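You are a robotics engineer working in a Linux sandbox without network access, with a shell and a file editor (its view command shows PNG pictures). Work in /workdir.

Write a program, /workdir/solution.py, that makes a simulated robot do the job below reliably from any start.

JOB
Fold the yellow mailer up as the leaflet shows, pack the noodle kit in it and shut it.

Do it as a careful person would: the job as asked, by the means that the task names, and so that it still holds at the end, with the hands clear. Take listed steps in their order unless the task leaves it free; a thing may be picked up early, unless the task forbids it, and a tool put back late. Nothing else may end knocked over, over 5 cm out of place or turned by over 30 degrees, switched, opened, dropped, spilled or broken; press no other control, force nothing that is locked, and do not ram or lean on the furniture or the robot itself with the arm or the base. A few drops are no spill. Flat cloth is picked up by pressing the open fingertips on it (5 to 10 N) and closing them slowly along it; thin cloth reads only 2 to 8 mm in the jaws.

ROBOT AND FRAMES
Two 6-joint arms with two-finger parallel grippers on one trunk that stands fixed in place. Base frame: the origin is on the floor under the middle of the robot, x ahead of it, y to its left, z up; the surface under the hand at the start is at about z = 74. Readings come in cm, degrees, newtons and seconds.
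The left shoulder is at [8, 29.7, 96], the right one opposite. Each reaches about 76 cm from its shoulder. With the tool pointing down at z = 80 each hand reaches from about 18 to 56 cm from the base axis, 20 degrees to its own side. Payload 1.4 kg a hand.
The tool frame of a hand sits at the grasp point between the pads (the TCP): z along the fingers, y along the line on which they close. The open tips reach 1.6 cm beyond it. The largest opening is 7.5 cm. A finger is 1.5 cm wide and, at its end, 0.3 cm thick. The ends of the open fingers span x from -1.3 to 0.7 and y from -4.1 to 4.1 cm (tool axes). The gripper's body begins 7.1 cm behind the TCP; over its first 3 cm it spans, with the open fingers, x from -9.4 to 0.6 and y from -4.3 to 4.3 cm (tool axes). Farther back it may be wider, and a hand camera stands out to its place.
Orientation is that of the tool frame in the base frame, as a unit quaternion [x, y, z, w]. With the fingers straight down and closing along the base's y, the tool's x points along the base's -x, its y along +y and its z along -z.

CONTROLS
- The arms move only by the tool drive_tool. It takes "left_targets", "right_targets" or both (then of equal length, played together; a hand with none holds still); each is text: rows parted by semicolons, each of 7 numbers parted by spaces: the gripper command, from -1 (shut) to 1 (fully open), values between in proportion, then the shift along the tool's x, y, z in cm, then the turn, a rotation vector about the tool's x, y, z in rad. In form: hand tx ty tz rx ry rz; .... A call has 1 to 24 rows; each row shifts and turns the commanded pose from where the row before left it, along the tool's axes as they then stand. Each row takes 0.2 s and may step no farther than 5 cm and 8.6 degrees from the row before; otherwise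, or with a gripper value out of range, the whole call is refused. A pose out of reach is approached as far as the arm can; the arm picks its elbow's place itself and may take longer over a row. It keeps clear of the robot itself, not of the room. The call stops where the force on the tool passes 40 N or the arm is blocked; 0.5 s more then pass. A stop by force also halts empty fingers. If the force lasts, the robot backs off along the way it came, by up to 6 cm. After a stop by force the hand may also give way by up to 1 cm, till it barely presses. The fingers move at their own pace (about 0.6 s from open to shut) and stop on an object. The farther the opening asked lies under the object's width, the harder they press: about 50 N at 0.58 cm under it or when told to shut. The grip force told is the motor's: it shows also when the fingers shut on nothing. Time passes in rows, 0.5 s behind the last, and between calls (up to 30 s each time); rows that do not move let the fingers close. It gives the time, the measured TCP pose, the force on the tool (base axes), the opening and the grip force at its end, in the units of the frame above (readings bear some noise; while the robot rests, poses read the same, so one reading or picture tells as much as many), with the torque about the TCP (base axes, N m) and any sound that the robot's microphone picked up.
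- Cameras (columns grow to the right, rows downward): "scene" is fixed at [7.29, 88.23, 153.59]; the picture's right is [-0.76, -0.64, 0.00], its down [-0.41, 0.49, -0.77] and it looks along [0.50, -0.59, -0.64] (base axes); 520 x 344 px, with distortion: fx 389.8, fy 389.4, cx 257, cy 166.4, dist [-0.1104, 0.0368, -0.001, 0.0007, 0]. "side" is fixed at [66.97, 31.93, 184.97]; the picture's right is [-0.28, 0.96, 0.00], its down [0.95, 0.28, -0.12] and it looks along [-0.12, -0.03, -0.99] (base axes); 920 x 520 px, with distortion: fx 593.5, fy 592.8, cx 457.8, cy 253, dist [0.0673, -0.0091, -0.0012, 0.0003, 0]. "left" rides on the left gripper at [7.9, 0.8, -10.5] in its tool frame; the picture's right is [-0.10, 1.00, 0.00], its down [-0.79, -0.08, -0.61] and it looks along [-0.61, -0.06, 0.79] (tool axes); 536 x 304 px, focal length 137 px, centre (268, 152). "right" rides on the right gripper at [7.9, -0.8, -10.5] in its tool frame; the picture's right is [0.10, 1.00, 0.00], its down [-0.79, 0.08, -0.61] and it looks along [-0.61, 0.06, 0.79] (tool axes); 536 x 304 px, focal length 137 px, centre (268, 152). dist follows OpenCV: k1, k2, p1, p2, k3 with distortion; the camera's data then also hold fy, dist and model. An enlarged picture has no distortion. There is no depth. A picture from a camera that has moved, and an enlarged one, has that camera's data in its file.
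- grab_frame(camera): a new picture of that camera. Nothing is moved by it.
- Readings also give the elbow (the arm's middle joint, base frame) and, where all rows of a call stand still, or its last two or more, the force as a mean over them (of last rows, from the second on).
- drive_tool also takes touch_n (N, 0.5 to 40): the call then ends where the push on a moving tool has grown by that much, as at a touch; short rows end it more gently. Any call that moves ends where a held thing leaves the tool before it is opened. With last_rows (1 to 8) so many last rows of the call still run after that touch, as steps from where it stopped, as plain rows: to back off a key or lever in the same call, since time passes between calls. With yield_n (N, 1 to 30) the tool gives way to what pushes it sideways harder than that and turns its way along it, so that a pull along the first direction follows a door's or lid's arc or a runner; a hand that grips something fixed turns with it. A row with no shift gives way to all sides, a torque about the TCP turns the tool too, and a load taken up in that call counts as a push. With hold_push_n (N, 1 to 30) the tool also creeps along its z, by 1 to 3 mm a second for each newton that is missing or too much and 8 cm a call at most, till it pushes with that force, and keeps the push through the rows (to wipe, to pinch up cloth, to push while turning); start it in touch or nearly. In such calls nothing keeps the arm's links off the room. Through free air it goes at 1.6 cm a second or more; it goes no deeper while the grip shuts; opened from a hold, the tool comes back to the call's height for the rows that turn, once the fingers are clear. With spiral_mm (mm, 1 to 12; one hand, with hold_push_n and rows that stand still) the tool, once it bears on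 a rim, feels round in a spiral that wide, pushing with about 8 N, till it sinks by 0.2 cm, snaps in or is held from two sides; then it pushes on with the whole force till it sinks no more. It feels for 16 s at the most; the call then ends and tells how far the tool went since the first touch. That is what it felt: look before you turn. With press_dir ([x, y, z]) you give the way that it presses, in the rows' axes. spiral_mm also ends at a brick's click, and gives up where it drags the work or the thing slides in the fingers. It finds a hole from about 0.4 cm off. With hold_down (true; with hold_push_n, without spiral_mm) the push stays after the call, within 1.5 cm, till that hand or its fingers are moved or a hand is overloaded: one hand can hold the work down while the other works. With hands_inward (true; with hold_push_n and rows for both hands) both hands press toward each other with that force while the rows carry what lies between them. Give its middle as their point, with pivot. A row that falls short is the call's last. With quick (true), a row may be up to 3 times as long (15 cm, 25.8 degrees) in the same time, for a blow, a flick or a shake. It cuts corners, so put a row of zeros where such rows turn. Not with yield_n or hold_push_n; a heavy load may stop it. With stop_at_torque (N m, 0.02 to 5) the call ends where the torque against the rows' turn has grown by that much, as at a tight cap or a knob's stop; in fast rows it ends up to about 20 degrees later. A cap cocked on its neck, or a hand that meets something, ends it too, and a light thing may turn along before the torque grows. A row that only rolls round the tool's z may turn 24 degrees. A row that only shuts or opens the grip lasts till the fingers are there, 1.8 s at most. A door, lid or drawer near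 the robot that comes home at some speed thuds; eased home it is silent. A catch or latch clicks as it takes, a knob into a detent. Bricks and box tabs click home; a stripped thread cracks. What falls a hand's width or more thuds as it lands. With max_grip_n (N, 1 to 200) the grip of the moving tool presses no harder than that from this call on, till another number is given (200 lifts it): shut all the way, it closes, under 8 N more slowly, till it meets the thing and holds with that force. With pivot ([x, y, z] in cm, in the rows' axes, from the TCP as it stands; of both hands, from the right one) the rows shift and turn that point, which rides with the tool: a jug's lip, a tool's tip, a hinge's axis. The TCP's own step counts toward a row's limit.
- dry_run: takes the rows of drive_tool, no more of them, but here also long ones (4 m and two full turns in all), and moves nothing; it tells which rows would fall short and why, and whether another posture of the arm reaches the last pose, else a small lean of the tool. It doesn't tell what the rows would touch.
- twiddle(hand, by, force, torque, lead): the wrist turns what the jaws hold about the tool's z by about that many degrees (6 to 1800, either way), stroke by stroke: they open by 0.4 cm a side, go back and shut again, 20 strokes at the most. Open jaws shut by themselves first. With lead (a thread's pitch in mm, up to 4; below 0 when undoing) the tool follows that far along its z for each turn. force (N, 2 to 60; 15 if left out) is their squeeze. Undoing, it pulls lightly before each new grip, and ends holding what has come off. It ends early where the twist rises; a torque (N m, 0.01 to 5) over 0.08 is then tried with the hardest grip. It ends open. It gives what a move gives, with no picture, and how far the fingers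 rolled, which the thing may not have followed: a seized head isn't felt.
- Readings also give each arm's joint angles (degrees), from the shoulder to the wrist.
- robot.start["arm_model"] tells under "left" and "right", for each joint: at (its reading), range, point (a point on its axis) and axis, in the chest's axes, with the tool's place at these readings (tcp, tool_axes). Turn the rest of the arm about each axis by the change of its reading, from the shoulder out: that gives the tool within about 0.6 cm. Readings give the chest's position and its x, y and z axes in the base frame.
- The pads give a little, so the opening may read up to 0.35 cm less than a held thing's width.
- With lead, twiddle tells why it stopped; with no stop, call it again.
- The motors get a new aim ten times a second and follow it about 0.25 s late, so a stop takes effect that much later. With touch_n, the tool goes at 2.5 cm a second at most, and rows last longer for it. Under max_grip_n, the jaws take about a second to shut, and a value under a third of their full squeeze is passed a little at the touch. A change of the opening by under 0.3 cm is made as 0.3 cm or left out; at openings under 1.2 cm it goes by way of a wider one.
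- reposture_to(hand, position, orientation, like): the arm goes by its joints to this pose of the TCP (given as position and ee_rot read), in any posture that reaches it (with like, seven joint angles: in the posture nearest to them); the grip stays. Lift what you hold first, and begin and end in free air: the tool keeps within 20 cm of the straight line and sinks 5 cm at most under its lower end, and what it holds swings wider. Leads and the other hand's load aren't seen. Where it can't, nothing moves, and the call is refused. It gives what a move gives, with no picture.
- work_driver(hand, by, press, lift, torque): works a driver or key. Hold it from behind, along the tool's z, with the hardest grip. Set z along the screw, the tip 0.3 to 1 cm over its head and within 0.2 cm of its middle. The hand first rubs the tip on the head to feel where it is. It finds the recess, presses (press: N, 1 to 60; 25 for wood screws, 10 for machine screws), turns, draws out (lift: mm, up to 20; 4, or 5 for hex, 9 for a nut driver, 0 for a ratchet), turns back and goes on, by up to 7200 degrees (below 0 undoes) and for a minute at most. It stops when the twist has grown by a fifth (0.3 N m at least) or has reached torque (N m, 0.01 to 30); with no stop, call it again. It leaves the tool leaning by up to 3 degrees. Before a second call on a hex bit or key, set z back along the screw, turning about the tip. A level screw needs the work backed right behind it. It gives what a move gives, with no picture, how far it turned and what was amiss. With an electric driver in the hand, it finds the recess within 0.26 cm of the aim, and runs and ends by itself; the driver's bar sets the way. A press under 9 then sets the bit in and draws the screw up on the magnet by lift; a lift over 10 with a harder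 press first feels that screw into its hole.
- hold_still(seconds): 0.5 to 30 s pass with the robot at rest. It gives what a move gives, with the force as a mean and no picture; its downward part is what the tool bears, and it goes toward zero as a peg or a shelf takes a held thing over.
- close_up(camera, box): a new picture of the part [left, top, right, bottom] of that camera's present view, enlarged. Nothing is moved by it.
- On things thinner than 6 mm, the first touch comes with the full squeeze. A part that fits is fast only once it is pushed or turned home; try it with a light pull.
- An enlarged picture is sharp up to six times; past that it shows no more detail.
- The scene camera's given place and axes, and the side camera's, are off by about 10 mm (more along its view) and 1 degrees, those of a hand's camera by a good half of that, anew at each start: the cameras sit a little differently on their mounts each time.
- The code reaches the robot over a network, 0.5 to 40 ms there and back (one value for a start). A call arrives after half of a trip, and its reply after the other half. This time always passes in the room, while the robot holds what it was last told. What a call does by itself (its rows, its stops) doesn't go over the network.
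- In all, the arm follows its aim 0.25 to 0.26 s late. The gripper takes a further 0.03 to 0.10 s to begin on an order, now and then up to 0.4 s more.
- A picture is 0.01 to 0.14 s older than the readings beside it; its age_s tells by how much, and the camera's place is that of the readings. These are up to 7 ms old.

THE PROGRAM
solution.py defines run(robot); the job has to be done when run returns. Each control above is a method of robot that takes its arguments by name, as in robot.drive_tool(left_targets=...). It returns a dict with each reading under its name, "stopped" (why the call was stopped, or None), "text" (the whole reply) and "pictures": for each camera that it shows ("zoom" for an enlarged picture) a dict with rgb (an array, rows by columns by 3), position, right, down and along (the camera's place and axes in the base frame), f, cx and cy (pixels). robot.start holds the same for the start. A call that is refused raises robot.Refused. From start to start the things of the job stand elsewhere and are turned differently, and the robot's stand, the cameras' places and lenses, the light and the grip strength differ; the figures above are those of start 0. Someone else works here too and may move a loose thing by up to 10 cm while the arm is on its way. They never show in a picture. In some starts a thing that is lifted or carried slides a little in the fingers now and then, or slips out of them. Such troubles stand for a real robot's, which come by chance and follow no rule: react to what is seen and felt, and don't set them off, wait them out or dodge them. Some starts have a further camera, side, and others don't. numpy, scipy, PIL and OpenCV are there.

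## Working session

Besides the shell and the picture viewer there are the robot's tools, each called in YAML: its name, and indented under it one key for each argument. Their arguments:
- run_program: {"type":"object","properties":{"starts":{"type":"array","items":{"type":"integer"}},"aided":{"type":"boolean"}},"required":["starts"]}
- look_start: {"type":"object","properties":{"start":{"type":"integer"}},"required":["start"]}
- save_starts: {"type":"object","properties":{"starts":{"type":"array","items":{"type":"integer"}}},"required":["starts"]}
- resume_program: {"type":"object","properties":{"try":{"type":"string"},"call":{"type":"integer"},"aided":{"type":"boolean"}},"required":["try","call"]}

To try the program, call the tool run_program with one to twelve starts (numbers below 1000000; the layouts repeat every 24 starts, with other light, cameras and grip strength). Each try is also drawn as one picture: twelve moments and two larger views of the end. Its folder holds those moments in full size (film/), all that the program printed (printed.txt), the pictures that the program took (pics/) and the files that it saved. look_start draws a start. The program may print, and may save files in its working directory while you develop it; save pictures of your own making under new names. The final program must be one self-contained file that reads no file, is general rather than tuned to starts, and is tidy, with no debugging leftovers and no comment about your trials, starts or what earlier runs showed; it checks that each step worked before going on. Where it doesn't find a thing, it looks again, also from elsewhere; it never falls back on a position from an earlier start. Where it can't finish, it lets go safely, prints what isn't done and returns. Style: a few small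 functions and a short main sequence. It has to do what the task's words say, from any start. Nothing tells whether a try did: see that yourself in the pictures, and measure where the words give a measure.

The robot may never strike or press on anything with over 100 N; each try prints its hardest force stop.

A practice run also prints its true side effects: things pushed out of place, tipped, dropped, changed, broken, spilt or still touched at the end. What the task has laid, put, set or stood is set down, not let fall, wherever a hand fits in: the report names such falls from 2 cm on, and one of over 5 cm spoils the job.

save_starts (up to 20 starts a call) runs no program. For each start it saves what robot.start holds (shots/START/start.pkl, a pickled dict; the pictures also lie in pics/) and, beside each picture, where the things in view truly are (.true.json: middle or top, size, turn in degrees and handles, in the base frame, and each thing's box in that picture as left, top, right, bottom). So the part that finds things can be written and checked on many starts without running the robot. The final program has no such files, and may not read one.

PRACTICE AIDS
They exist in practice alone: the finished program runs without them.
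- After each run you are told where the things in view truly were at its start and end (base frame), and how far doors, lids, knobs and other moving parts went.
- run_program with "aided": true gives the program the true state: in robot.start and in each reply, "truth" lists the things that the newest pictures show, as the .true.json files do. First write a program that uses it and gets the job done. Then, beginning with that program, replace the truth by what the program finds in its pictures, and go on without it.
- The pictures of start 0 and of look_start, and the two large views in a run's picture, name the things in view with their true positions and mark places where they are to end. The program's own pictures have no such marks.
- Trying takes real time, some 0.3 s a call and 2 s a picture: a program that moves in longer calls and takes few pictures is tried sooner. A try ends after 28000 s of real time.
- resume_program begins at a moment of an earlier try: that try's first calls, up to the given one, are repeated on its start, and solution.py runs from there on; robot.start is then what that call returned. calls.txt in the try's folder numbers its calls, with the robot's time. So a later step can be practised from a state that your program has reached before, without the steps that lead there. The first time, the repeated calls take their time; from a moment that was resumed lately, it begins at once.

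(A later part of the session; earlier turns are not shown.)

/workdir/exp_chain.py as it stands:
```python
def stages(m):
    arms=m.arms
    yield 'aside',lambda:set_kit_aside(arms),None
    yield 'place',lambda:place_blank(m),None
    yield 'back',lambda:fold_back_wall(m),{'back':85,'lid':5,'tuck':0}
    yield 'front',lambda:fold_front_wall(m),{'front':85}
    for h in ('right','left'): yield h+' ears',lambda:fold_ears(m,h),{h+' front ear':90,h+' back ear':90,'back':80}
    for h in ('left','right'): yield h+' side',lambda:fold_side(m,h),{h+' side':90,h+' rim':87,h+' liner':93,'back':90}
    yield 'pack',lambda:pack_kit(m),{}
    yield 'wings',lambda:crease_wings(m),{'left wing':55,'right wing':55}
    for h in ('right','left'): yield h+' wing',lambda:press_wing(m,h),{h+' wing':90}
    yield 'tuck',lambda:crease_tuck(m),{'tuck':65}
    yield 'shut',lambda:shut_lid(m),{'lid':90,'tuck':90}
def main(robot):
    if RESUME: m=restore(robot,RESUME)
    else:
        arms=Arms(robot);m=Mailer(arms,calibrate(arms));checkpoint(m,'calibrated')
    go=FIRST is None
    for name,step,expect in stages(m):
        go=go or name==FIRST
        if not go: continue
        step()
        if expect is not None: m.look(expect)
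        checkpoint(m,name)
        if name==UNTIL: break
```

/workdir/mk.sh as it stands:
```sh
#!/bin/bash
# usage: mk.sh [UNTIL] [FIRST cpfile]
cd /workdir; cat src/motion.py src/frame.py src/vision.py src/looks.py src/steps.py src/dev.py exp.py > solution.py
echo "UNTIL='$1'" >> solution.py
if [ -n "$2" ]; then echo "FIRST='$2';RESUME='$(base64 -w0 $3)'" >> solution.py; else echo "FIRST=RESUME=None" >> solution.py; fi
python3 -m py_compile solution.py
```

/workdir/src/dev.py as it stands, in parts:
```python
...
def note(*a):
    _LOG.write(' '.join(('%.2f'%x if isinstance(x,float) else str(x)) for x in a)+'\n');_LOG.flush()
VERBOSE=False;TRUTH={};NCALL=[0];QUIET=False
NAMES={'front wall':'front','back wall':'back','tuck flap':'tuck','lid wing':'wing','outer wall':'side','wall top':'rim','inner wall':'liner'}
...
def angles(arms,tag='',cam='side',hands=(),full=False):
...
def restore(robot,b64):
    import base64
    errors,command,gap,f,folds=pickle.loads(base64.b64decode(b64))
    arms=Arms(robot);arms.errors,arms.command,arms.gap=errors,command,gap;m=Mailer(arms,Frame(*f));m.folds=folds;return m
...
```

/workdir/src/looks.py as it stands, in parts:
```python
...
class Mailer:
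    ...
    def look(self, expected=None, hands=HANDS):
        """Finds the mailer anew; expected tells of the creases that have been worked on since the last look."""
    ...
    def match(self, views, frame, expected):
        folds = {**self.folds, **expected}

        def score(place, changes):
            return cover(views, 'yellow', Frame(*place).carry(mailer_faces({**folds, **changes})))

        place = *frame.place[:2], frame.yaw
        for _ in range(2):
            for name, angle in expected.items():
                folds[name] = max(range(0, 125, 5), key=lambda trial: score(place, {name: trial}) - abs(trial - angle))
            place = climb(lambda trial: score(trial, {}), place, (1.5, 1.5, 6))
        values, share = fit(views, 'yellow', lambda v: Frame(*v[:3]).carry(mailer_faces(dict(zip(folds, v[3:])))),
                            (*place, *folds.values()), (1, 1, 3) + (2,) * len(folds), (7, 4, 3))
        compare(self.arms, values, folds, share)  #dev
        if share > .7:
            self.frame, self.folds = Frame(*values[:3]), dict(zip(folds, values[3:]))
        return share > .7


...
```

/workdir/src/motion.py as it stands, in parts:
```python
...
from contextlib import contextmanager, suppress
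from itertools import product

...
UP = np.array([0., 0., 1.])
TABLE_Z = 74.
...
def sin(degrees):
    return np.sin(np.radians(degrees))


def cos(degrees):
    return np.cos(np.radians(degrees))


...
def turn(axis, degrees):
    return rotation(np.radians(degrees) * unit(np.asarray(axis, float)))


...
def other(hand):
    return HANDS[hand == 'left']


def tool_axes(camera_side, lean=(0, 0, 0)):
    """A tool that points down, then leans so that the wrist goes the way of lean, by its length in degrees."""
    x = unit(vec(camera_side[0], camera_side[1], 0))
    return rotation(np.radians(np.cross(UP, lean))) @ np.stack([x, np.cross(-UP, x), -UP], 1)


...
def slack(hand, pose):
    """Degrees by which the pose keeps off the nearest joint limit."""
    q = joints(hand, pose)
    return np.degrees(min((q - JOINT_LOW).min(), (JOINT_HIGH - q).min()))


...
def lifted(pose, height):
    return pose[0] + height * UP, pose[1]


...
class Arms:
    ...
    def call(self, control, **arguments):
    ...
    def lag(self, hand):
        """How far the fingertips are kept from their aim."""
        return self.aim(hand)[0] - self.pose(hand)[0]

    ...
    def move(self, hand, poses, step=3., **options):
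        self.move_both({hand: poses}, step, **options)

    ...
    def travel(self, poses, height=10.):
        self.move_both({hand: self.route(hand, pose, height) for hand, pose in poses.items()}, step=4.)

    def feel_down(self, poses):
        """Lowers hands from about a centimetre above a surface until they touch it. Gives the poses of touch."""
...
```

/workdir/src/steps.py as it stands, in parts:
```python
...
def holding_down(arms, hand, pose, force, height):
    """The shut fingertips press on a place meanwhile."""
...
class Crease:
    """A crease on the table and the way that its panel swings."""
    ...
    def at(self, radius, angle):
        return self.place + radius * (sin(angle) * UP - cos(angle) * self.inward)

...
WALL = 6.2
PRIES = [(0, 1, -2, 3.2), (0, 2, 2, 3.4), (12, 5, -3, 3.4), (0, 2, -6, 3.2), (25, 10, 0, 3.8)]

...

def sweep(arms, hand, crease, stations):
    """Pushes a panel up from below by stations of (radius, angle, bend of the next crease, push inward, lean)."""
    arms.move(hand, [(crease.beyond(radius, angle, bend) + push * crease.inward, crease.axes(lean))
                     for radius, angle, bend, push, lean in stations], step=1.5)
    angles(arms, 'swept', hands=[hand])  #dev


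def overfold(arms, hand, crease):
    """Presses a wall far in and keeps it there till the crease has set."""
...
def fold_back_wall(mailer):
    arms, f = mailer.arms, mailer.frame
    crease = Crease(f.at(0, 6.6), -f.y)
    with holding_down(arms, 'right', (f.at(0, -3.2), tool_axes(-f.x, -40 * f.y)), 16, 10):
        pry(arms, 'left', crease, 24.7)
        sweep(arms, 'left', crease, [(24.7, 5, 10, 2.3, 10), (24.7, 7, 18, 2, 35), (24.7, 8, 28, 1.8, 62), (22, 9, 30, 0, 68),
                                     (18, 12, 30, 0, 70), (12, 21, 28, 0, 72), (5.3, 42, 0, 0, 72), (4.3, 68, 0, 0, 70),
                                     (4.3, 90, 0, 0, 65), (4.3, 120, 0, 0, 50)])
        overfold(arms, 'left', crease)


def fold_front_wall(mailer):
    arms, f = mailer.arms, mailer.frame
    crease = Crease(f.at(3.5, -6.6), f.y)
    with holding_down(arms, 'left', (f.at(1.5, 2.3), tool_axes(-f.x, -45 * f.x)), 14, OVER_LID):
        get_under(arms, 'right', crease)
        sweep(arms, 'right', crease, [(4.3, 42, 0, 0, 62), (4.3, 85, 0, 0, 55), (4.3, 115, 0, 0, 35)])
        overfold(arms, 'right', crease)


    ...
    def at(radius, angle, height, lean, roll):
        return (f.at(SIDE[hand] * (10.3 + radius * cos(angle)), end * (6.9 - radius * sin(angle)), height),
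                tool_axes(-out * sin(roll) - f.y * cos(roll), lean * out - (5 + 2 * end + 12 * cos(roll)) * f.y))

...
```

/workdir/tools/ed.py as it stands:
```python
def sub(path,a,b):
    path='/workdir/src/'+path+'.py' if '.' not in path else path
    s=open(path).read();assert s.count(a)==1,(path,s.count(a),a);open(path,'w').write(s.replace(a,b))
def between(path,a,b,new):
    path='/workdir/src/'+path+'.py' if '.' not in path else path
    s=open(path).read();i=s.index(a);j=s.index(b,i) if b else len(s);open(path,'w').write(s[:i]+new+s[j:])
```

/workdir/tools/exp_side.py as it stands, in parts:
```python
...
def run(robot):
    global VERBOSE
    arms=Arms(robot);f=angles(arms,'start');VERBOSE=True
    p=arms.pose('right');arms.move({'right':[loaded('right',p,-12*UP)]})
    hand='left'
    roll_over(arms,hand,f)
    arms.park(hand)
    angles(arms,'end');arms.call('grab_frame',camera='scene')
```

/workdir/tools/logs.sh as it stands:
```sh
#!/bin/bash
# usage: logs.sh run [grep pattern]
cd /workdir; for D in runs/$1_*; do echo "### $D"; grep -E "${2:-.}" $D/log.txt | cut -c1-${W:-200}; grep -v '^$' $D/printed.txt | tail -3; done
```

```bash
cd /workdir && cat > t.py <<'E'
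exec(open('tools/ed.py').read())
between('steps',"PRIES = [","def sweep",'''PRIES = cycle([(0, 5), (0, 8), (12, 3), (0, 10), (25, 6), (0, 1)])


def pry(arms, hand, crease, width):
    """Raises a flat panel by 2 cm: the fingertips push against its edge and carry it up. Each time they do so with
    another twist and lean. Gives the tool's orientation."""
    twist, lean = next(PRIES)
    axes = tool_axes(crease.along * cos(twist) + crease.inward * sin(twist), (1 + twist / 3) * crease.along - lean * crease.inward)
    outside = crease.at(width + 1.8, 0), axes
    arms.gap[hand] = 0
    arms.travel({hand: lifted(outside, 2)}, 4)
    table = arms.feel_down({hand: lifted(outside, 1)})[hand][0][2] - TABLE_Z
    arc = [(crease.at(width, np.degrees(np.arcsin(height / width))) + 3.1 * crease.inward + table * UP, axes)
           for height in (*np.arange(-.6, 1.1, .18), 1.4, 2)]
    arms.move(hand, [lifted(outside, table - .6)] + arc, step=.7)
    angles(arms, 'pried %d %d table %.2f' % (twist, lean, table), hands=[hand])  #dev
    return axes


def get_under(arms, hand, crease):
    """Takes a flat wall up to about 60 degrees by its edge, lets it spring back and puts the fingertips under it."""
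    axes = turn(np.cross(crease.inward, UP), 5) @ pry(arms, hand, crease, WALL)
    arms.move(hand, [(crease.at(WALL, 21) + 3 * crease.inward, axes)]
              + [(crease.at(WALL, angle) + 2.7 * crease.inward, axes) for angle in range(26, 59, 8)], step=.5)
    angles(arms, 'raised', hands=[hand])  #dev
    arms.move(hand, [(crease.at(WALL, 58) - 1.5 * crease.inward, axes), (crease.at(WALL + 4, 35), axes),
                     (crease.at(WALL + 3, 6), crease.axes(63)), (crease.at(4.8, 12), crease.axes(63))], step=2)
    angles(arms, 'under', hands=[hand])  #dev


''')
sub('motion','from itertools import product','from itertools import cycle, product')
between('steps',"        sweep(arms, 'left', crease, [(24.7, 5","        overfold(arms, 'left'","""        sweep(arms, 'left', crease, [(24.7, 6, 0, 2.6, 25), (24.7, 7, 0, 1.7, 45), (24.7, 7, 0, 1, 62), (20, 9, 0, 0, 68)])
        sweep(arms, 'left', crease, [(12, 20, 0, 0, 72), (5.3, 42, 0, 0, 72)])
        sweep(arms, 'left', crease, [(4.3, 68, 0, 0, 70), (4.3, 90, 0, 0, 65), (4.3, 120, 0, 0, 50)])
""")
sub('steps',"tool_axes(-f.x, -40 * f.y)), 16, 10)","tool_axes(-f.x, -40 * f.y)), 20, 10)")
sub('steps',"(f.at(1.5, 2.3), tool_axes(-f.x, -45 * f.x)), 14","(f.at(2.5, 2.3), tool_axes(-f.x, -35 * f.x)), 24")
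E
python3 t.py; cp exp_chain.py exp.py; ./mk.sh shut back runs/092_start5/cp144.pkl
```

```text
(no output)
```

resume_program:
  try: "092_start5"
  call: 144
  aided: true

```text
start 5: the program ran to its end; ended at 616 s after 153 calls; force stops 1, the hardest at 40 N; side effects: kit front is still touched; kit left inner is still touched; picture: runs/101_start5/film.png
truly, at the start (base frame, cm): yellow mailer middle [47.0, 17.9, 74.1], turned -79.0 degrees; noodle kit middle [55.2, -10.6, 76.0], turned 151.0 degrees; yellow mailer inside top [47.4, 18.0, 74.2], turned -79.0 degrees; yellow mailer left front ear middle [35.0, 29.1, 74.1], turned to -0.0 degrees (shut 90.0, open 0.0); yellow mailer front wall middle [37.5, 16.0, 74.1], turned to 0.0 degrees (shut 90.0, open 0.0); yellow mailer left outer wall middle [44.3, 31.4, 74.1], turned to 0.0 degrees (shut 90.0, open 0.0); yellow mailer left wall top middle [43.6, 34.6, 74.1], turned to 0.0 degrees (shut 90.0, open 0.0); yellow mailer left inner wall middle [43.0, 37.9, 74.1], turned to 0.0 degrees (shut 90.0, open 0.0); yellow mailer right front ear middle [40.3, 3.0, 74.1], turned to -0.0 degrees (shut 90.0, open 0.0); yellow mailer left back ear middle [53.7, 32.9, 74.1], turned to 0.0 degrees (shut 90.0, open 0.0); yellow mailer back wall middle [56.5, 19.9, 74.1], turned to -0.0 degrees (shut 90.0, open 0.0); yellow mailer right outer wall middle [49.7, 4.5, 74.1], turned to 0.0 degrees (shut 90.0, open 0.0); yellow mailer right wall top middle [50.4, 1.3, 74.1], turned to -0.0 degrees (shut 90.0, open 0.0); yellow mailer right back ear middle [59.0, 6.8, 74.1], turned to 0.0 degrees (shut 90.0, open 0.0); yellow mailer right inner wall middle [51.0, -2.0, 74.1], turned to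 -0.0 degrees (shut 90.0, open 0.0); yellow mailer left lid wing middle [63.7, 33.7, 74.1], turned to 0.0 degrees (shut 90.0, open 0.0)
truly, at the end (base frame, cm): yellow mailer middle [42.2, -3.9, 74.1], turned -97.0 degrees; noodle kit middle [62.3, -25.0, 75.9], turned -176.0 degrees; yellow mailer inside top [42.6, -3.9, 74.2], turned -97.0 degrees; yellow mailer left wall top middle [43.4, 6.3, 80.4], turned to 67.5 degrees (shut 90.0, open 0.0); yellow mailer left outer wall middle [43.4, 6.6, 77.2], turned to 90.7 degrees (shut 90.0, open 0.0); yellow mailer left front ear middle [39.6, 6.1, 77.1], turned to 104.3 degrees (shut 90.0, open 0.0); yellow mailer left inner wall middle [43.0, 3.1, 80.9], turned to 14.2 degrees (shut 90.0, open 0.0); yellow mailer front wall middle [35.6, -3.1, 77.2], turned to 89.7 degrees (shut 90.0, open 0.0); yellow mailer right front ear middle [37.4, -13.8, 77.1], turned to 89.4 degrees (shut 90.0, open 0.0); yellow mailer right outer wall middle [40.6, -17.5, 74.1], turned to 0.5 degrees (shut 90.0, open 0.0); yellow mailer left back ear middle [53.2, 8.2, 74.1], turned to 0.1 degrees (shut 90.0, open 0.0); yellow mailer right wall top middle [40.3, -20.8, 74.2], turned to 0.1 degrees (shut 90.0, open 0.0); yellow mailer right inner wall middle [39.9, -24.1, 74.2], turned to -0.1 degrees (shut 90.0, open 0.0); yellow mailer back wall middle [51.8, -5.0, 74.1], turned to 0.0 degrees (shut 90.0, open 0.0); yellow mailer right back ear middle [50.2, -18.2, 74.2], turned to 1.0 degrees (shut 90.0, open 0.0); yellow mailer left lid wing middle [63.0, 5.9, 74.1], turned to 0.1 degrees (shut 90.0, open 0.0)
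truly, parts that move: yellow mailer left front ear turns from 90 (shut) to 0 (open) degrees: -0 at the start, -40.4 to 150.5 on the way, 104.3 at the end; yellow mailer front wall turns from 90 (shut) to 0 (open) degrees: 0 at the start, 0 to 153 on the way, 89.7 at the end; yellow mailer left outer wall turns from 90 (shut) to 0 (open) degrees: 0 at the start, -0.2 to 91.4 on the way, 90.7 at the end; yellow mailer left wall top turns from 90 (shut) to 0 (open) degrees: 0 at the start, 0 to 81.5 on the way, 67.5 at the end; yellow mailer left inner wall turns from 90 (shut) to 0 (open) degrees: 0 at the start, 0 to 49.3 on the way, 14.2 at the end; yellow mailer right front ear turns from 90 (shut) to 0 (open) degrees: -0 at the start, -40.4 to 151.7 on the way, 89.4 at the end; yellow mailer left back ear turns from 90 (shut) to 0 (open) degrees: 0 at the start, 0 to 0.2 on the way, 0.1 at the end; yellow mailer back wall turns from 90 (shut) to 0 (open) degrees: -0 at the start, -0.2 to 0.1 on the way, 0 at the end
```

```bash
cd /workdir && W=190 tools/logs.sh 101
```

```text
### runs/101_start5
touch right 0.31
#16 pried 0 5 table 0.10: M(41.2 1.2 -2 0) li=4 tu=5  | l(0.2 31.3 1.9) lag(-0.2 -3.4 0.2) F(0 11 -1)
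#18 swept: li=-0 tu=0  | l(0.1 26.2 3.2) lag(-0.0 -0.1 -0.0) F(-1 -1 1)
#20 swept:  | l(0.1 10.3 3.6) lag(-0.2 -0.1 -0.1) F(-1 1 0)
#22 swept:  | l(0.1 4.1 3.7) lag(-0.2 0.0 0.0) F(0 -0 -1)
#29 over 148 tip 146:  | l(-0.0 2.7 2.4) lag(-0.1 -0.0 -0.1) F(0 -1 0)
#36 LOOK 0.86 (41.0 1.2 358) err(-0.2 0.1 -0.3)
== back @36 t=335
touch left 0.69
#51 pried 0 8 table -0.08: fr=12  | r(2.9 -12.4 1.4) lag(0.3 3.1 0.5) F(1 -9 -1)
#53 raised: fr=54  | r(2.9 -10.0 5.1) lag(0.3 3.0 0.2) F(2 -8 7)
#55 under: fr=24  | r(3.2 -11.2 1.3) lag(-0.1 -0.0 -0.3) F(-0 1 1)
#57 swept: fr=115  | r(3.2 -5.1 3.7) lag(-0.1 0.4 0.2) F(0 -2 0)
#67 over 157 tip 149: LFea=-40 RFea=-40 fr=153  | r(3.2 -3.3 2.0) lag(-0.1 0.7 -0.3) F(0 -5 6)
#74 LOOK 0.83 (41.2 1.3 358) err(-0.2 0.1 -0.3) fr=85/91 LFea=0/-20 RFea=0/-20
== front @74 t=414
#81 LOOK 0.75 (41.7 -0.0 -89) err(-0.2 -0.1 0.0) fr=87/86 LFea=0/-20 RFea=0/-20
#86 ear: M(41.8 0.0 -90 0) LFea=-20 RFea=152 fr=87  | r(7.1 -4.5 2.0) lag(-0.3 -0.3 -0.1) F(3 1 0)
#92 ear: RFea=90  | r(6.5 5.0 2.2) lag(0.1 -0.2 -0.3) F(0 -0 0)
#99 LOOK 0.80 (41.7 0.2 -90) err(-0.1 0.2 -0.1) LFea=0/-20 RFea=90/90
== right ears @99 t=493
#105 LOOK 0.81 (42.0 -0.0 -91) err(0.1 0.1 0.3) LFea=0/-20
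#110 ear: M(41.9 -0.1 -91 0) LFea=150  | l(-6.9 -4.0 1.7) lag(0.2 -0.7 0.2) F(-3 1 0)
#116 ear: LFea=89  | l(-6.6 5.1 1.9) lag(-0.2 -0.3 -0.0) F(0 -0 0)
#123 LOOK 0.86 (41.9 -0.1 -91) err(0.0 -0.0 0.4) LFea=90/89
== left ears @123 t=568
#129 LOOK 0.89 (42.1 -0.1 -91) err(0.0 0.0 0.4)
#132 stood: fr=90  | l(-20.0 6.1 11.8) lag(-0.1 -0.2 0.2) F(1 2 -0)
#140 pried 12 3 table 0.08: Lli=7 Lri=6  | l(-23.2 -2.0 1.7) lag(3.3 -0.2 0.4) F(-10 1 2)
#142 raised: Lli=49  | l(-20.9 -2.0 5.1) lag(3.1 -0.2 0.2) F(-9 1 10)
#144 under: Lli=21 Lri=0  | l(-21.8 -2.0 0.7) lag(-0.1 -0.1 0.3) F(-1 1 -2)
#146 swept: Lli=26 Lri=4 Lsi=47  | l(-15.6 -1.9 5.7) lag(-0.0 -0.2 0.2) F(-1 -0 -0)
  !#153 stopped in row 3 (left hand): the force on the tool passed its limit at 40 N (the readings are from after the stop); the commanded pose is now the measured one
TROUBLE a hand met something: stopped in row 3 (left hand): the force on the tool passed its limit at 40 N (the readings are from after the stop); the commanded pose is now the measured one
```

```bash
cd /workdir && cat > t.py <<'E'
exec(open('tools/ed.py').read())
between('steps',"def pry(","def sweep",'''def pry(arms, hand, crease, width):
    """Takes a flat panel up to about 60 degrees: the fingertips push against its edge and carry it up.
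    Each time they do so with another twist and lean."""
    twist, lean = next(PRIES)
    axes = tool_axes(crease.along * cos(twist) + crease.inward * sin(twist), (1 + twist / 3) * crease.along - lean * crease.inward)
    outside = crease.at(width + 1.8, 0), axes
    arms.gap[hand] = 0
    arms.travel({hand: lifted(outside, 2)}, 4)
    table = arms.feel_down({hand: lifted(outside, 1)})[hand][0][2] - TABLE_Z
    arc = [(crease.at(width, angle) + (3.1 - angle / 150) * crease.inward + table * UP, turn(np.cross(crease.inward, UP), angle / 10) @ axes)
           for angle in (*np.arange(-6, 11, 1.8), *range(13, 59, 5))]
    arms.move(hand, [lifted(outside, table - .6)] + arc, step=.7)
    angles(arms, 'pried %d %d table %.2f' % (twist, lean, table), hands=[hand])  #dev
    arms.move(hand, [(crease.at(width, 58) - 1.5 * crease.inward, axes), (crease.at(width + 4, 35), axes)], step=2)


def get_under(arms, hand, crease, width=WALL):
    """Puts the fingertips under a flat panel, which stays a little raised once it has been pried up."""
    pry(arms, hand, crease, width)
    arms.move(hand, [(crease.at(width + 3, 6), crease.axes(63)), (crease.at(width - 1.4, 12), crease.axes(63))], step=2)
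    angles(arms, 'under', hands=[hand])  #dev


''')
between('steps',"        pry(arms, 'left', crease, 24.7)","        sweep(arms, 'left', crease, [(12, 20","""        get_under(arms, 'left', Crease(f.at(0, 25.77), -f.y), 5.55)
        sweep(arms, 'left', crease, [(22, 7, 0, 0, 66), (18, 12, 0, 0, 70)])
""")
sub('looks',"range(0, 125, 5)","range(-30, 125, 5)")
sub('dev',"VERBOSE=False","VERBOSE=True")
sub('exp_chain.py',"{'front':85}","{'front':85,'left front ear':-20,'right front ear':-20}")
sub('exp_chain.py',"{'back':85,'lid':5,'tuck':0}","{'back':85,'lid':0,'tuck':25}")
E
python3 t.py; cp exp_chain.py exp.py; ./mk.sh shut back runs/092_start5/cp144.pkl
```

```text
(no output)
```

resume_program:
  try: "092_start5"
  call: 144
  aided: true

```text
start 5: the program ran to its end; ended at 296 s after 23 calls; force stops 1, the hardest at 40 N; side effects: kit is still touched; kit flap is still touched; picture: runs/102_start5/film.png
truly, at the start (base frame, cm): yellow mailer middle [47.0, 17.9, 74.1], turned -79.0 degrees; noodle kit middle [55.2, -10.6, 76.0], turned 151.0 degrees; yellow mailer inside top [47.4, 18.0, 74.2], turned -79.0 degrees; yellow mailer left front ear middle [35.0, 29.1, 74.1], turned to -0.0 degrees (shut 90.0, open 0.0); yellow mailer front wall middle [37.5, 16.0, 74.1], turned to 0.0 degrees (shut 90.0, open 0.0); yellow mailer left outer wall middle [44.3, 31.4, 74.1], turned to 0.0 degrees (shut 90.0, open 0.0); yellow mailer left wall top middle [43.6, 34.6, 74.1], turned to 0.0 degrees (shut 90.0, open 0.0); yellow mailer left inner wall middle [43.0, 37.9, 74.1], turned to 0.0 degrees (shut 90.0, open 0.0); yellow mailer right front ear middle [40.3, 3.0, 74.1], turned to -0.0 degrees (shut 90.0, open 0.0);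 yellow mailer left back ear middle [53.7, 32.9, 74.1], turned to 0.0 degrees (shut 90.0, open 0.0); yellow mailer back wall middle [56.5, 19.9, 74.1], turned to -0.0 degrees (shut 90.0, open 0.0); yellow mailer right outer wall middle [49.7, 4.5, 74.1], turned to 0.0 degrees (shut 90.0, open 0.0); yellow mailer right wall top middle [50.4, 1.3, 74.1], turned to -0.0 degrees (shut 90.0, open 0.0); yellow mailer right back ear middle [59.0, 6.8, 74.1], turned to 0.0 degrees (shut 90.0, open 0.0); yellow mailer right inner wall middle [51.0, -2.0, 74.1], turned to -0.0 degrees (shut 90.0, open 0.0); yellow mailer left lid wing middle [63.7, 33.7, 74.1], turned to 0.0 degrees (shut 90.0, open 0.0)
truly, at the end (base frame, cm): yellow mailer middle [41.3, -0.3, 74.1], turned -3.0 degrees; noodle kit middle [62.4, -25.1, 75.9], turned -175.0 degrees; yellow mailer inside top [41.3, 0.1, 74.3], turned -3.0 degrees; yellow mailer tuck flap middle [42.5, 25.5, 83.2], turned to -10.9 degrees (shut 90.0, open 0.0); yellow mailer lid middle [42.2, 17.7, 78.3], turned to 33.5 degrees (shut 90.0, open 0.0); yellow mailer front wall middle [40.9, -10.0, 74.1], turned to 0.7 degrees (shut 90.0, open 0.0); yellow mailer left lid wing middle [30.1, 18.4, 78.4], turned to 0.2 degrees (shut 90.0, open 0.0); yellow mailer right lid wing middle [54.3, 17.3, 78.4], turned to 0.4 degrees (shut 90.0, open 0.0); yellow mailer back wall middle [41.8, 9.4, 74.3], turned to 2.0 degrees (shut 90.0, open 0.0); yellow mailer left outer wall middle [27.6, 0.3, 74.2], turned to 0.2 degrees (shut 90.0, open 0.0); yellow mailer left front ear middle [27.6, -9.3, 74.2], turned to 1.0 degrees (shut 90.0, open 0.0); yellow mailer right outer wall middle [55.0, -1.0, 74.2], turned to 0.3 degrees (shut 90.0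, open 0.0); yellow mailer right front ear middle [54.2, -10.5, 74.1], turned to 0.5 degrees (shut 90.0, open 0.0); yellow mailer left wall top middle [24.3, 0.4, 74.2], turned to -0.1 degrees (shut 90.0, open 0.0); yellow mailer right wall top middle [58.3, -1.1, 74.2], turned to 0.0 degrees (shut 90.0, open 0.0); yellow mailer left back ear middle [28.5, 9.8, 74.4], turned to 0.7 degrees (shut 90.0, open 0.0)
truly, parts that move: yellow mailer left front ear turns from 90 (shut) to 0 (open) degrees: -0 at the start, -0 to 1 on the way, 1 at the end; yellow mailer front wall turns from 90 (shut) to 0 (open) degrees: 0 at the start, 0 to 0.7 on the way, 0.7 at the end; yellow mailer left outer wall turns from 90 (shut) to 0 (open) degrees: 0 at the start, 0 to 0.7 on the way, 0.2 at the end; yellow mailer left wall top turns from 90 (shut) to 0 (open) degrees: 0 at the start, -0.1 to 0 on the way, -0.1 at the end; yellow mailer left inner wall turns from 90 (shut) to 0 (open) degrees: 0 at the start, 0 to 0 on the way, 0 at the end; yellow mailer right front ear turns from 90 (shut) to 0 (open) degrees: -0 at the start, -0 to 0.5 on the way, 0.5 at the end; yellow mailer left back ear turns from 90 (shut) to 0 (open) degrees: 0 at the start, 0 to 0.7 on the way, 0.7 at the end; yellow mailer back wall turns from 90 (shut) to 0 (open) degrees: -0 at the start, -0 to 9.7 on the way, 2 at the end
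```

```bash
cd /workdir && W=190 tools/logs.sh 102
```

```text
### runs/102_start5
touch right 0.31
#17 pried 0 5 table 0.10: M(41.2 1.0 -2 0) tu=2  | l(0.2 26.2 4.6) lag(-0.1 -0.3 0.2) F(0 -0 -2)
#20 under: li=2 tu=5  | l(0.5 30.3 0.6) lag(-0.5 -0.3 0.3) F(0 0 -0)
#22 swept: ba=10 li=9 tu=8  | l(0.1 24.4 3.4) lag(-0.1 -0.1 0.4) F(1 3 -1)
  !#23 stopped in row 5 (right hand): the force on the tool passed its limit at 40 N (the readings are from after the stop); the commanded pose is now the measured one
TROUBLE a hand met something: stopped in row 5 (right hand): the force on the tool passed its limit at 40 N (the readings are from after the stop); the commanded pose is now the measured one
```

```bash
cd /workdir && cat > exp.py <<'E'
def trial(arms,hand,crease,width,table,lean,more,push=3.1,twist=0,tilt=1):
    along,inward=crease.along,crease.inward
    P=lambda a,p:(crease.at(width,a)+p*inward+table*UP,tool_axes(along*cos(twist)+inward*sin(twist),tilt*along-(lean+more*max(0,a))*inward))
    o=P(0,-1.8)
    arms.move(hand,[lifted(o,3),lifted(o,.5)],step=2)
    arms.move(hand,[lifted(o,-.6)]+[P(a,push) for a in np.arange(-6,11,1.8)],step=.7)
    for a in range(13,59,5):
        arms.move(hand,[P(a,push)]);angles(arms,'RES %d'%a,hands=[hand],cam='scene')
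        if arms.lag(hand)@inward<.6: break
    arms.move(hand,[P(a,-2),P(a,-5)],step=2);angles(arms,'RES free')
    return TRUTH['tuck']['now']>8
def main(robot):
    m=restore(robot,RESUME);arms=m.arms;hand='left'
    f=m.look()
    crease,width,hold=Crease(f.at(0,25.77),-f.y),5.55,(f.at(0,-3.2),tool_axes(-f.x,-40*f.y))
    with holding_down(arms,other(hand),hold,16,10):
        o=crease.at(width+1.8,0),tool_axes(crease.along);arms.gap[hand]=0
        arms.travel({hand:lifted(o,2)},4);table=arms.feel_down({hand:lifted(o,1)})[hand][0][2]-TABLE_Z
        for k in (dict(lean=5,more=.1),dict(lean=5,more=.5),dict(lean=8,more=.3,push=4)):
            if trial(arms,hand,crease,width,table,**k): break
E
./mk.sh x x runs/092_start5/cp144.pkl
```

```text
(no output)
```

resume_program:
  try: "092_start5"
  call: 144
  aided: true

```text
start 5: the program ran to its end; ended at 312 s after 62 calls; force stops 0; side effects: none; picture: runs/103_start5/film.png
truly, at the start (base frame, cm): yellow mailer middle [47.0, 17.9, 74.1], turned -79.0 degrees; noodle kit middle [55.2, -10.6, 76.0], turned 151.0 degrees; yellow mailer inside top [47.4, 18.0, 74.2], turned -79.0 degrees; yellow mailer left front ear middle [35.0, 29.1, 74.1], turned to -0.0 degrees (shut 90.0, open 0.0); yellow mailer front wall middle [37.5, 16.0, 74.1], turned to 0.0 degrees (shut 90.0, open 0.0); yellow mailer left outer wall middle [44.3, 31.4, 74.1], turned to 0.0 degrees (shut 90.0, open 0.0); yellow mailer left wall top middle [43.6, 34.6, 74.1], turned to 0.0 degrees (shut 90.0, open 0.0); yellow mailer left inner wall middle [43.0, 37.9, 74.1], turned to 0.0 degrees (shut 90.0, open 0.0); yellow mailer right front ear middle [40.3, 3.0, 74.1], turned to -0.0 degrees (shut 90.0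, open 0.0); yellow mailer left back ear middle [53.7, 32.9, 74.1], turned to 0.0 degrees (shut 90.0, open 0.0); yellow mailer back wall middle [56.5, 19.9, 74.1], turned to -0.0 degrees (shut 90.0, open 0.0); yellow mailer right outer wall middle [49.7, 4.5, 74.1], turned to 0.0 degrees (shut 90.0, open 0.0); yellow mailer right wall top middle [50.4, 1.3, 74.1], turned to -0.0 degrees (shut 90.0, open 0.0); yellow mailer right back ear middle [59.0, 6.8, 74.1], turned to 0.0 degrees (shut 90.0, open 0.0); yellow mailer right inner wall middle [51.0, -2.0, 74.1], turned to -0.0 degrees (shut 90.0, open 0.0); yellow mailer left lid wing middle [63.7, 33.7, 74.1], turned to 0.0 degrees (shut 90.0, open 0.0)
truly, at the end (base frame, cm): yellow mailer middle [41.2, 0.8, 74.1], turned -3.0 degrees; noodle kit middle [62.4, -25.1, 75.9], turned -175.0 degrees; yellow mailer inside top [41.2, 1.2, 74.2], turned -3.0 degrees; yellow mailer tuck flap middle [42.6, 29.2, 74.9], turned to 16.6 degrees (shut 90.0, open 0.0); yellow mailer front wall middle [40.7, -8.8, 74.1], turned to 0.1 degrees (shut 90.0, open 0.0); yellow mailer left front ear middle [27.4, -8.1, 74.1], turned to 0.3 degrees (shut 90.0, open 0.0); yellow mailer back wall middle [41.7, 10.5, 74.1], turned to -0.0 degrees (shut 90.0, open 0.0); yellow mailer left outer wall middle [27.5, 1.5, 74.1], turned to 0.0 degrees (shut 90.0, open 0.0); yellow mailer right front ear middle [54.0, -9.4, 74.1], turned to 0.2 degrees (shut 90.0, open 0.0); yellow mailer lid middle [42.2, 20.1, 74.1], turned to 0.0 degrees (shut 90.0, open 0.0); yellow mailer right outer wall middle [54.9, 0.1, 74.1], turned to 0.0 degrees (shut 90.0, open 0.0); yellow mailer left wall top middle [24.2, 1.7, 74.1], turned to -0.0 degrees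 (shut 90.0, open 0.0); yellow mailer right wall top middle [58.2, 0.0, 74.1], turned to 0.1 degrees (shut 90.0, open 0.0); yellow mailer left lid wing middle [30.1, 20.9, 74.1], turned to 0.5 degrees (shut 90.0, open 0.0); yellow mailer right lid wing middle [54.3, 19.7, 74.1], turned to 0.6 degrees (shut 90.0, open 0.0); yellow mailer left back ear middle [28.4, 11.0, 74.1], turned to 0.2 degrees (shut 90.0, open 0.0)
truly, parts that move: yellow mailer left front ear turns from 90 (shut) to 0 (open) degrees: -0 at the start, -0 to 0.3 on the way, 0.3 at the end; yellow mailer front wall turns from 90 (shut) to 0 (open) degrees: 0 at the start, 0 to 0.1 on the way, 0.1 at the end; yellow mailer left outer wall turns from 90 (shut) to 0 (open) degrees: 0 at the start, 0 to 0 on the way, 0 at the end; yellow mailer left wall top turns from 90 (shut) to 0 (open) degrees: 0 at the start, 0 to 0 on the way, -0 at the end; yellow mailer left inner wall turns from 90 (shut) to 0 (open) degrees: 0 at the start, 0 to 0 on the way, 0 at the end; yellow mailer right front ear turns from 90 (shut) to 0 (open) degrees: -0 at the start, -0 to 0.3 on the way, 0.2 at the end; yellow mailer left back ear turns from 90 (shut) to 0 (open) degrees: 0 at the start, 0 to 0.2 on the way, 0.2 at the end; yellow mailer back wall turns from 90 (shut) to 0 (open) degrees: -0 at the start, -0 to 0.1 on the way, -0 at the end
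```

```bash
cd /workdir && W=190 tools/logs.sh 103
```

```text
### runs/103_start5
#3 LOOK 0.86 (41.1 0.9 358) err(-0.1 0.1 -0.4)
touch right 0.31
#21 RES 13: M(41.2 1.0 -2 0) li=2 tu=2  | l(0.4 31.3 0.9) lag(-0.3 -3.3 0.4) F(-1 9 0)
#23 RES 18:  | l(0.4 31.3 1.4) lag(-0.4 -3.4 0.4) F(0 10 -0)
#25 RES 23: li=3 tu=5  | l(0.4 31.2 1.8) lag(-0.4 -3.5 0.4) F(1 10 0)
#27 RES 28: tu=7  | l(0.4 31.1 2.3) lag(-0.4 -3.6 0.4) F(-0 9 -1)
#29 RES 33: li=5 tu=9  | l(0.4 31.0 2.7) lag(-0.4 -3.7 0.4) F(0 11 0)
#31 RES 38: M(41.2 0.9 -3 0) tu=13  | l(-0.1 30.9 3.2) lag(-0.4 -3.9 0.3) F(1 12 1)
#33 RES 43: tu=15  | l(-0.1 30.8 3.5) lag(-0.4 -4.0 0.3) F(1 12 1)
#35 RES 48: li=-0 tu=2  | l(-0.1 27.0 3.9) lag(-0.3 -0.6 0.3) F(1 1 -0)
#37 RES free: 
#41 RES 13: tu=8  | l(-0.3 31.4 0.7) lag(-0.2 -3.2 0.6) F(1 9 0)
#43 RES 18: tu=11  | l(-0.3 31.3 1.1) lag(-0.2 -3.3 0.7) F(-0 9 1)
#45 RES 23: tu=15  | l(-0.3 31.2 1.5) lag(-0.2 -3.3 0.8) F(-1 10 0)
#47 RES 28: tu=18  | l(-0.2 31.0 1.7) lag(-0.2 -3.4 0.9) F(-0 10 0)
#49 RES 33: tu=23  | l(-0.3 30.8 2.2) lag(-0.2 -3.5 0.9) F(-2 11 2)
#51 RES 38: tu=25  | l(-0.3 30.7 2.4) lag(-0.2 -3.7 1.1) F(-1 10 1)
#53 RES 43: tu=30  | l(-0.2 30.5 2.8) lag(-0.2 -3.7 1.1) F(-1 12 4)
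#55 RES 48: tu=33  | l(-0.2 30.3 3.0) lag(-0.2 -3.9 1.2) F(1 12 6)
#57 RES 53: tu=38  | l(-0.3 29.9 3.4) lag(-0.2 -3.9 1.2) F(-1 16 10)
#59 RES 58:  | l(-0.3 29.9 3.5) lag(-0.2 -4.1 1.3) F(-2 16 10)
#61 RES free: tu=17 
```

```bash
cd /workdir && cat > t.py <<'E'
exec(open('tools/ed.py').read())
between('steps',"def fold_back_wall","def fold_front_wall",'''def fold_back_wall(mailer):
    arms, f = mailer.arms, mailer.frame
    crease, holder = Crease(f.at(0, 6.6), -f.y), tool_axes(-f.x, -45 * f.y)
    with holding_down(arms, 'right', (f.at(0, 18), holder), 20, 10):
        get_under(arms, 'left', Crease(f.at(0, 25.77), -f.y), 5.55)
    with holding_down(arms, 'right', (f.at(0, -3.2), holder), 12, 4):
        sweep(arms, 'left', crease, [(22, 5, 0, 0, 64), (22, 15, 0, 0, 66), (22, 25, 0, 0, 68), (21, 38, 0, 0, 70)])
        sweep(arms, 'left', crease, [(18, 50, 0, 0, 72), (12, 58, 0, 0, 72), (5, 62, 0, 0, 72)])
        sweep(arms, 'left', crease, [(4.3, 90, 0, 0, 65), (4.3, 120, 0, 0, 50)])
        overfold(arms, 'left', crease)


''')
E
python3 t.py; cp exp_chain.py exp.py; ./mk.sh shut back runs/092_start5/cp144.pkl
```

```text
(no output)
```

resume_program:
  try: "092_start5"
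  call: 144
  aided: true

```text
start 5: the program ran to its end; ended at 292 s after 18 calls; force stops 1, the hardest at 40 N; side effects: kit lid is still touched; picture: runs/104_start5/film.png
truly, at the start (base frame, cm): yellow mailer middle [47.0, 17.9, 74.1], turned -79.0 degrees; noodle kit middle [55.2, -10.6, 76.0], turned 151.0 degrees; yellow mailer inside top [47.4, 18.0, 74.2], turned -79.0 degrees; yellow mailer left front ear middle [35.0, 29.1, 74.1], turned to -0.0 degrees (shut 90.0, open 0.0); yellow mailer front wall middle [37.5, 16.0, 74.1], turned to 0.0 degrees (shut 90.0, open 0.0); yellow mailer left outer wall middle [44.3, 31.4, 74.1], turned to 0.0 degrees (shut 90.0, open 0.0); yellow mailer left wall top middle [43.6, 34.6, 74.1], turned to 0.0 degrees (shut 90.0, open 0.0); yellow mailer left inner wall middle [43.0, 37.9, 74.1], turned to 0.0 degrees (shut 90.0, open 0.0); yellow mailer right front ear middle [40.3, 3.0, 74.1], turned to -0.0 degrees (shut 90.0, open 0.0); yellow mailer left back ear middle [53.7, 32.9, 74.1], turned to 0.0 degrees (shut 90.0, open 0.0); yellow mailer back wall middle [56.5, 19.9, 74.1], turned to -0.0 degrees (shut 90.0, open 0.0); yellow mailer right outer wall middle [49.7, 4.5, 74.1], turned to 0.0 degrees (shut 90.0, open 0.0); yellow mailer right wall top middle [50.4, 1.3, 74.1], turned to -0.0 degrees (shut 90.0, open 0.0); yellow mailer right back ear middle [59.0, 6.8, 74.1], turned to 0.0 degrees (shut 90.0, open 0.0); yellow mailer right inner wall middle [51.0, -2.0, 74.1], turned to -0.0 degrees (shut 90.0, open 0.0); yellow mailer left lid wing middle [63.7, 33.7, 74.1], turned to 0.0 degrees (shut 90.0, open 0.0)
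truly, at the end (base frame, cm): yellow mailer middle [41.3, 1.1, 74.1], turned -2.0 degrees; noodle kit middle [62.4, -25.1, 75.9], turned -175.0 degrees; yellow mailer inside top [41.3, 1.5, 74.2], turned -2.0 degrees; yellow mailer lid middle [42.0, 20.4, 74.1], turned to 0.0 degrees (shut 90.0, open 0.0); yellow mailer tuck flap middle [42.4, 29.7, 74.1], turned to 0.0 degrees (shut 90.0, open 0.0); yellow mailer back wall middle [41.6, 10.8, 74.1], turned to -0.0 degrees (shut 90.0, open 0.0); yellow mailer left lid wing middle [29.9, 21.1, 74.1], turned to 0.2 degrees (shut 90.0, open 0.0); yellow mailer right lid wing middle [54.1, 20.2, 74.1], turned to 0.4 degrees (shut 90.0, open 0.0); yellow mailer left back ear middle [28.3, 11.2, 74.1], turned to 0.2 degrees (shut 90.0, open 0.0); yellow mailer right back ear middle [54.9, 10.2, 74.1], turned to 0.4 degrees (shut 90.0, open 0.0); yellow mailer left outer wall middle [27.6, 1.7, 74.1], turned to -0.0 degrees (shut 90.0, open 0.0); yellow mailer right outer wall middle [54.9, 0.6, 74.1], turned to -0.0 degrees (shut 90.0, open 0.0); yellow mailer left wall top middle [24.2, 1.8, 74.1], turned to -0.0 degrees (shut 90.0, open 0.0); yellow mailer right wall top middle [58.3, 0.5, 74.1], turned to 0.1 degrees (shut 90.0, open 0.0); yellow mailer left inner wall middle [21.0, 1.9, 74.1], turned to -0.0 degrees (shut 90.0, open 0.0); yellow mailer front wall middle [40.9, -8.5, 74.1], turned to -0.0 degrees (shut 90.0, open 0.0)
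truly, parts that move: yellow mailer left front ear turns from 90 (shut) to 0 (open) degrees: -0 at the start, -0 to 0.3 on the way, 0.3 at the end; yellow mailer front wall turns from 90 (shut) to 0 (open) degrees: 0 at the start, 0 to 0 on the way, -0 at the end; yellow mailer left outer wall turns from 90 (shut) to 0 (open) degrees: 0 at the start, 0 to 0 on the way, -0 at the end; yellow mailer left wall top turns from 90 (shut) to 0 (open) degrees: 0 at the start, 0 to 0 on the way, -0 at the end; yellow mailer left inner wall turns from 90 (shut) to 0 (open) degrees: 0 at the start, 0 to 0 on the way, -0 at the end; yellow mailer right front ear turns from 90 (shut) to 0 (open) degrees: -0 at the start, -0 to 0.3 on the way, 0.3 at the end; yellow mailer left back ear turns from 90 (shut) to 0 (open) degrees: 0 at the start, 0 to 0.2 on the way, 0.2 at the end; yellow mailer back wall turns from 90 (shut) to 0 (open) degrees: -0 at the start, -0 to -0 on the way, -0 at the end
```

```bash
cd /workdir && W=190 tools/logs.sh 104
```

```text
### runs/104_start5
touch right 0.70
#16 pried 0 5 table 0.13: M(41.3 1.1 -2 0)  | l(0.2 26.0 4.6) lag(-0.2 -0.2 0.2) F(-0 1 -1)
  !#18 stopped in row 13 (left hand): the force on the tool passed its limit at 40 N (the readings are from after the stop); the commanded pose is now the measured one
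TROUBLE a hand met something: stopped in row 13 (left hand): the force on the tool passed its limit at 40 N (the readings are from after the stop); the commanded pose is now the measured one
```

```bash
cd /workdir && cat > exp.py <<'E'
def trial(arms,hand,crease,width,table,key,lean,more,push=3.1,twist=0,tilt=1):
    along,inward=crease.along,crease.inward
    P=lambda z,p,l:(crease.at(width,0)+p*inward+(z+table)*UP,tool_axes(along*cos(twist)+inward*sin(twist),tilt*along-l*inward))
    if slack(hand,P(0,0,lean))<0: return '-'
    arms.move(hand,[P(2,-1.8,lean),P(.5,-1.8,lean)],step=2)
    arms.move(hand,[P(-.6,-1.8,lean),P(-.6,.8,lean),P(-.6,push,lean+more)]+[P(z,push,lean+more) for z in np.arange(-.4,1.2,.19)],step=.7)
    arms.call('grab_frame',camera='scene');a=TRUTH[key]['now']
    arms.move(hand,[P(1.1,-1.8,lean+more)],step=1.5)
    return '#' if a>3.5 else ('o' if a>1.5 else '.')
def main(robot):
    m=restore(robot,RESUME);arms=m.arms
    for hand in ('right','left'):
        f=m.look()
        if hand=='left': crease,width,hold,key=Crease(f.at(0,25.77),-f.y),5.55,(f.at(0,19),tool_axes(-f.x,-45*f.y)),'tuck'
        else: crease,width,hold,key=Crease(f.at(3.5,-6.6),f.y),6.2,(f.at(3.5,0),tool_axes(-f.x,40*f.y)),'front'
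        with holding_down(arms,other(hand),hold,20,10):
            o=crease.at(width+1.8,0),tool_axes(crease.along);arms.gap[hand]=0
            arms.travel({hand:lifted(o,2)},4);table=arms.feel_down({hand:lifted(o,1)})[hand][0][2]-TABLE_Z
            T=lambda **k:trial(arms,hand,crease,width,table,key,**k)
            for push in (3.1,2):
                note('RES',hand,'push',push,*['more%d:'%more+''.join(T(lean=l,more=more,push=push) for l in(2,5,8,11)) for more in(0,7,14)],'%.1f'%TRUTH[key]['now'])
            note('RES',hand,'tw90',*['more%d:'%more+''.join(T(lean=l,more=more,twist=90) for l in(-2,2,6)) for more in(0,7)],
                 'tw30',*['more%d:'%more+''.join(T(lean=l,more=more,twist=30,tilt=12) for l in(2,8)) for more in(0,7)])
            angles(arms,'RES end')
E
./mk.sh x x runs/092_start5/cp144.pkl
```

```text
(no output)
```

resume_program:
  try: "092_start5"
  call: 144
  aided: true

```text
start 5: the program ran to its end; ended at 490 s after 140 calls; force stops 1, the hardest at 40 N; side effects: kit is still touched; kit front is still touched; picture: runs/105_start5/film.png
truly, at the start (base frame, cm): yellow mailer middle [47.0, 17.9, 74.1], turned -79.0 degrees; noodle kit middle [55.2, -10.6, 76.0], turned 151.0 degrees; yellow mailer inside top [47.4, 18.0, 74.2], turned -79.0 degrees; yellow mailer left front ear middle [35.0, 29.1, 74.1], turned to -0.0 degrees (shut 90.0, open 0.0); yellow mailer front wall middle [37.5, 16.0, 74.1], turned to 0.0 degrees (shut 90.0, open 0.0); yellow mailer left outer wall middle [44.3, 31.4, 74.1], turned to 0.0 degrees (shut 90.0, open 0.0); yellow mailer left wall top middle [43.6, 34.6, 74.1], turned to 0.0 degrees (shut 90.0, open 0.0); yellow mailer left inner wall middle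 [43.0, 37.9, 74.1], turned to 0.0 degrees (shut 90.0, open 0.0); yellow mailer right front ear middle [40.3, 3.0, 74.1], turned to -0.0 degrees (shut 90.0, open 0.0); yellow mailer left back ear middle [53.7, 32.9, 74.1], turned to 0.0 degrees (shut 90.0, open 0.0); yellow mailer back wall middle [56.5, 19.9, 74.1], turned to -0.0 degrees (shut 90.0, open 0.0); yellow mailer right outer wall middle [49.7, 4.5, 74.1], turned to 0.0 degrees (shut 90.0, open 0.0); yellow mailer right wall top middle [50.4, 1.3, 74.1], turned to -0.0 degrees (shut 90.0, open 0.0); yellow mailer right back ear middle [59.0, 6.8, 74.1], turned to 0.0 degrees (shut 90.0, open 0.0); yellow mailer right inner wall middle [51.0, -2.0, 74.1], turned to -0.0 degrees (shut 90.0, open 0.0); yellow mailer left lid wing middle [63.7, 33.7, 74.1], turned to 0.0 degrees (shut 90.0, open 0.0)
truly, at the end (base frame, cm): yellow mailer middle [41.0, 1.2, 74.1], turned -3.0 degrees; noodle kit middle [62.4, -25.1, 75.9], turned -175.0 degrees; yellow mailer inside top [41.0, 1.6, 74.2], turned -3.0 degrees; yellow mailer front wall middle [40.6, -8.5, 74.1], turned to -0.0 degrees (shut 90.0, open 0.0); yellow mailer back wall middle [41.4, 10.9, 74.1], turned to 0.1 degrees (shut 90.0, open 0.0); yellow mailer right front ear middle [53.9, -8.9, 74.1], turned to 0.9 degrees (shut 90.0, open 0.0); yellow mailer right outer wall middle [54.7, 0.6, 74.1], turned to 0.4 degrees (shut 90.0, open 0.0); yellow mailer right back ear middle [54.7, 10.2, 74.1], turned to 0.5 degrees (shut 90.0, open 0.0); yellow mailer right wall top middle [58.0, 0.5, 74.1], turned to -0.0 degrees (shut 90.0, open 0.0); yellow mailer right inner wall middle [61.3, 0.3, 74.2], turned to -0.1 degrees (shut 90.0, open 0.0); yellow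 mailer left outer wall middle [27.3, 1.8, 74.1], turned to 0.2 degrees (shut 90.0, open 0.0); yellow mailer left front ear middle [27.3, -7.8, 74.1], turned to 0.9 degrees (shut 90.0, open 0.0); yellow mailer lid middle [41.9, 20.5, 74.1], turned to -0.1 degrees (shut 90.0, open 0.0); yellow mailer left back ear middle [28.1, 11.3, 74.1], turned to 0.1 degrees (shut 90.0, open 0.0); yellow mailer right lid wing middle [54.0, 20.2, 74.1], turned to 0.3 degrees (shut 90.0, open 0.0); yellow mailer left wall top middle [24.0, 1.9, 74.1], turned to -0.0 degrees (shut 90.0, open 0.0)
truly, parts that move: yellow mailer left front ear turns from 90 (shut) to 0 (open) degrees: -0 at the start, -0 to 1.1 on the way, 0.9 at the end; yellow mailer front wall turns from 90 (shut) to 0 (open) degrees: 0 at the start, 0 to 6.7 on the way, -0 at the end; yellow mailer left outer wall turns from 90 (shut) to 0 (open) degrees: 0 at the start, 0 to 0.3 on the way, 0.2 at the end; yellow mailer left wall top turns from 90 (shut) to 0 (open) degrees: 0 at the start, -0.1 to 0 on the way, -0 at the end; yellow mailer left inner wall turns from 90 (shut) to 0 (open) degrees: 0 at the start, 0 to 0 on the way, 0 at the end; yellow mailer right front ear turns from 90 (shut) to 0 (open) degrees: -0 at the start, -0 to 1.1 on the way, 0.9 at the end; yellow mailer left back ear turns from 90 (shut) to 0 (open) degrees: 0 at the start, 0 to 0.2 on the way, 0.1 at the end; yellow mailer back wall turns from 90 (shut) to 0 (open) degrees: -0 at the start, -0 to 0.4 on the way, 0.1 at the end
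```

```bash
cd /workdir && W=190 tools/logs.sh 105; ./mk.sh x x runs/094_start1/cp153.pkl
```

```text
### runs/105_start5
#3 LOOK 0.87 (41.1 0.9 358) err(-0.1 0.1 -0.4)
touch left 0.51
RES right push 3.10 more0:.##o more7:#o.. more14:.... 0.0
RES right push 2 more0:.#.. more7:.... more14:.... 0.0
  !slack #115 right 2/12 1 [ 25.  47.  94.  40.   2. 117.] [44. -9. 73.]
  !#140 stopped in row 15 (left hand): the force on the tool passed its limit at 40 N (the readings are from after the stop); the commanded pose is now the measured one
TROUBLE a hand met something: stopped in row 15 (left hand): the force on the tool passed its limit at 40 N (the readings are from after the stop); the commanded pose is now the measured one
```

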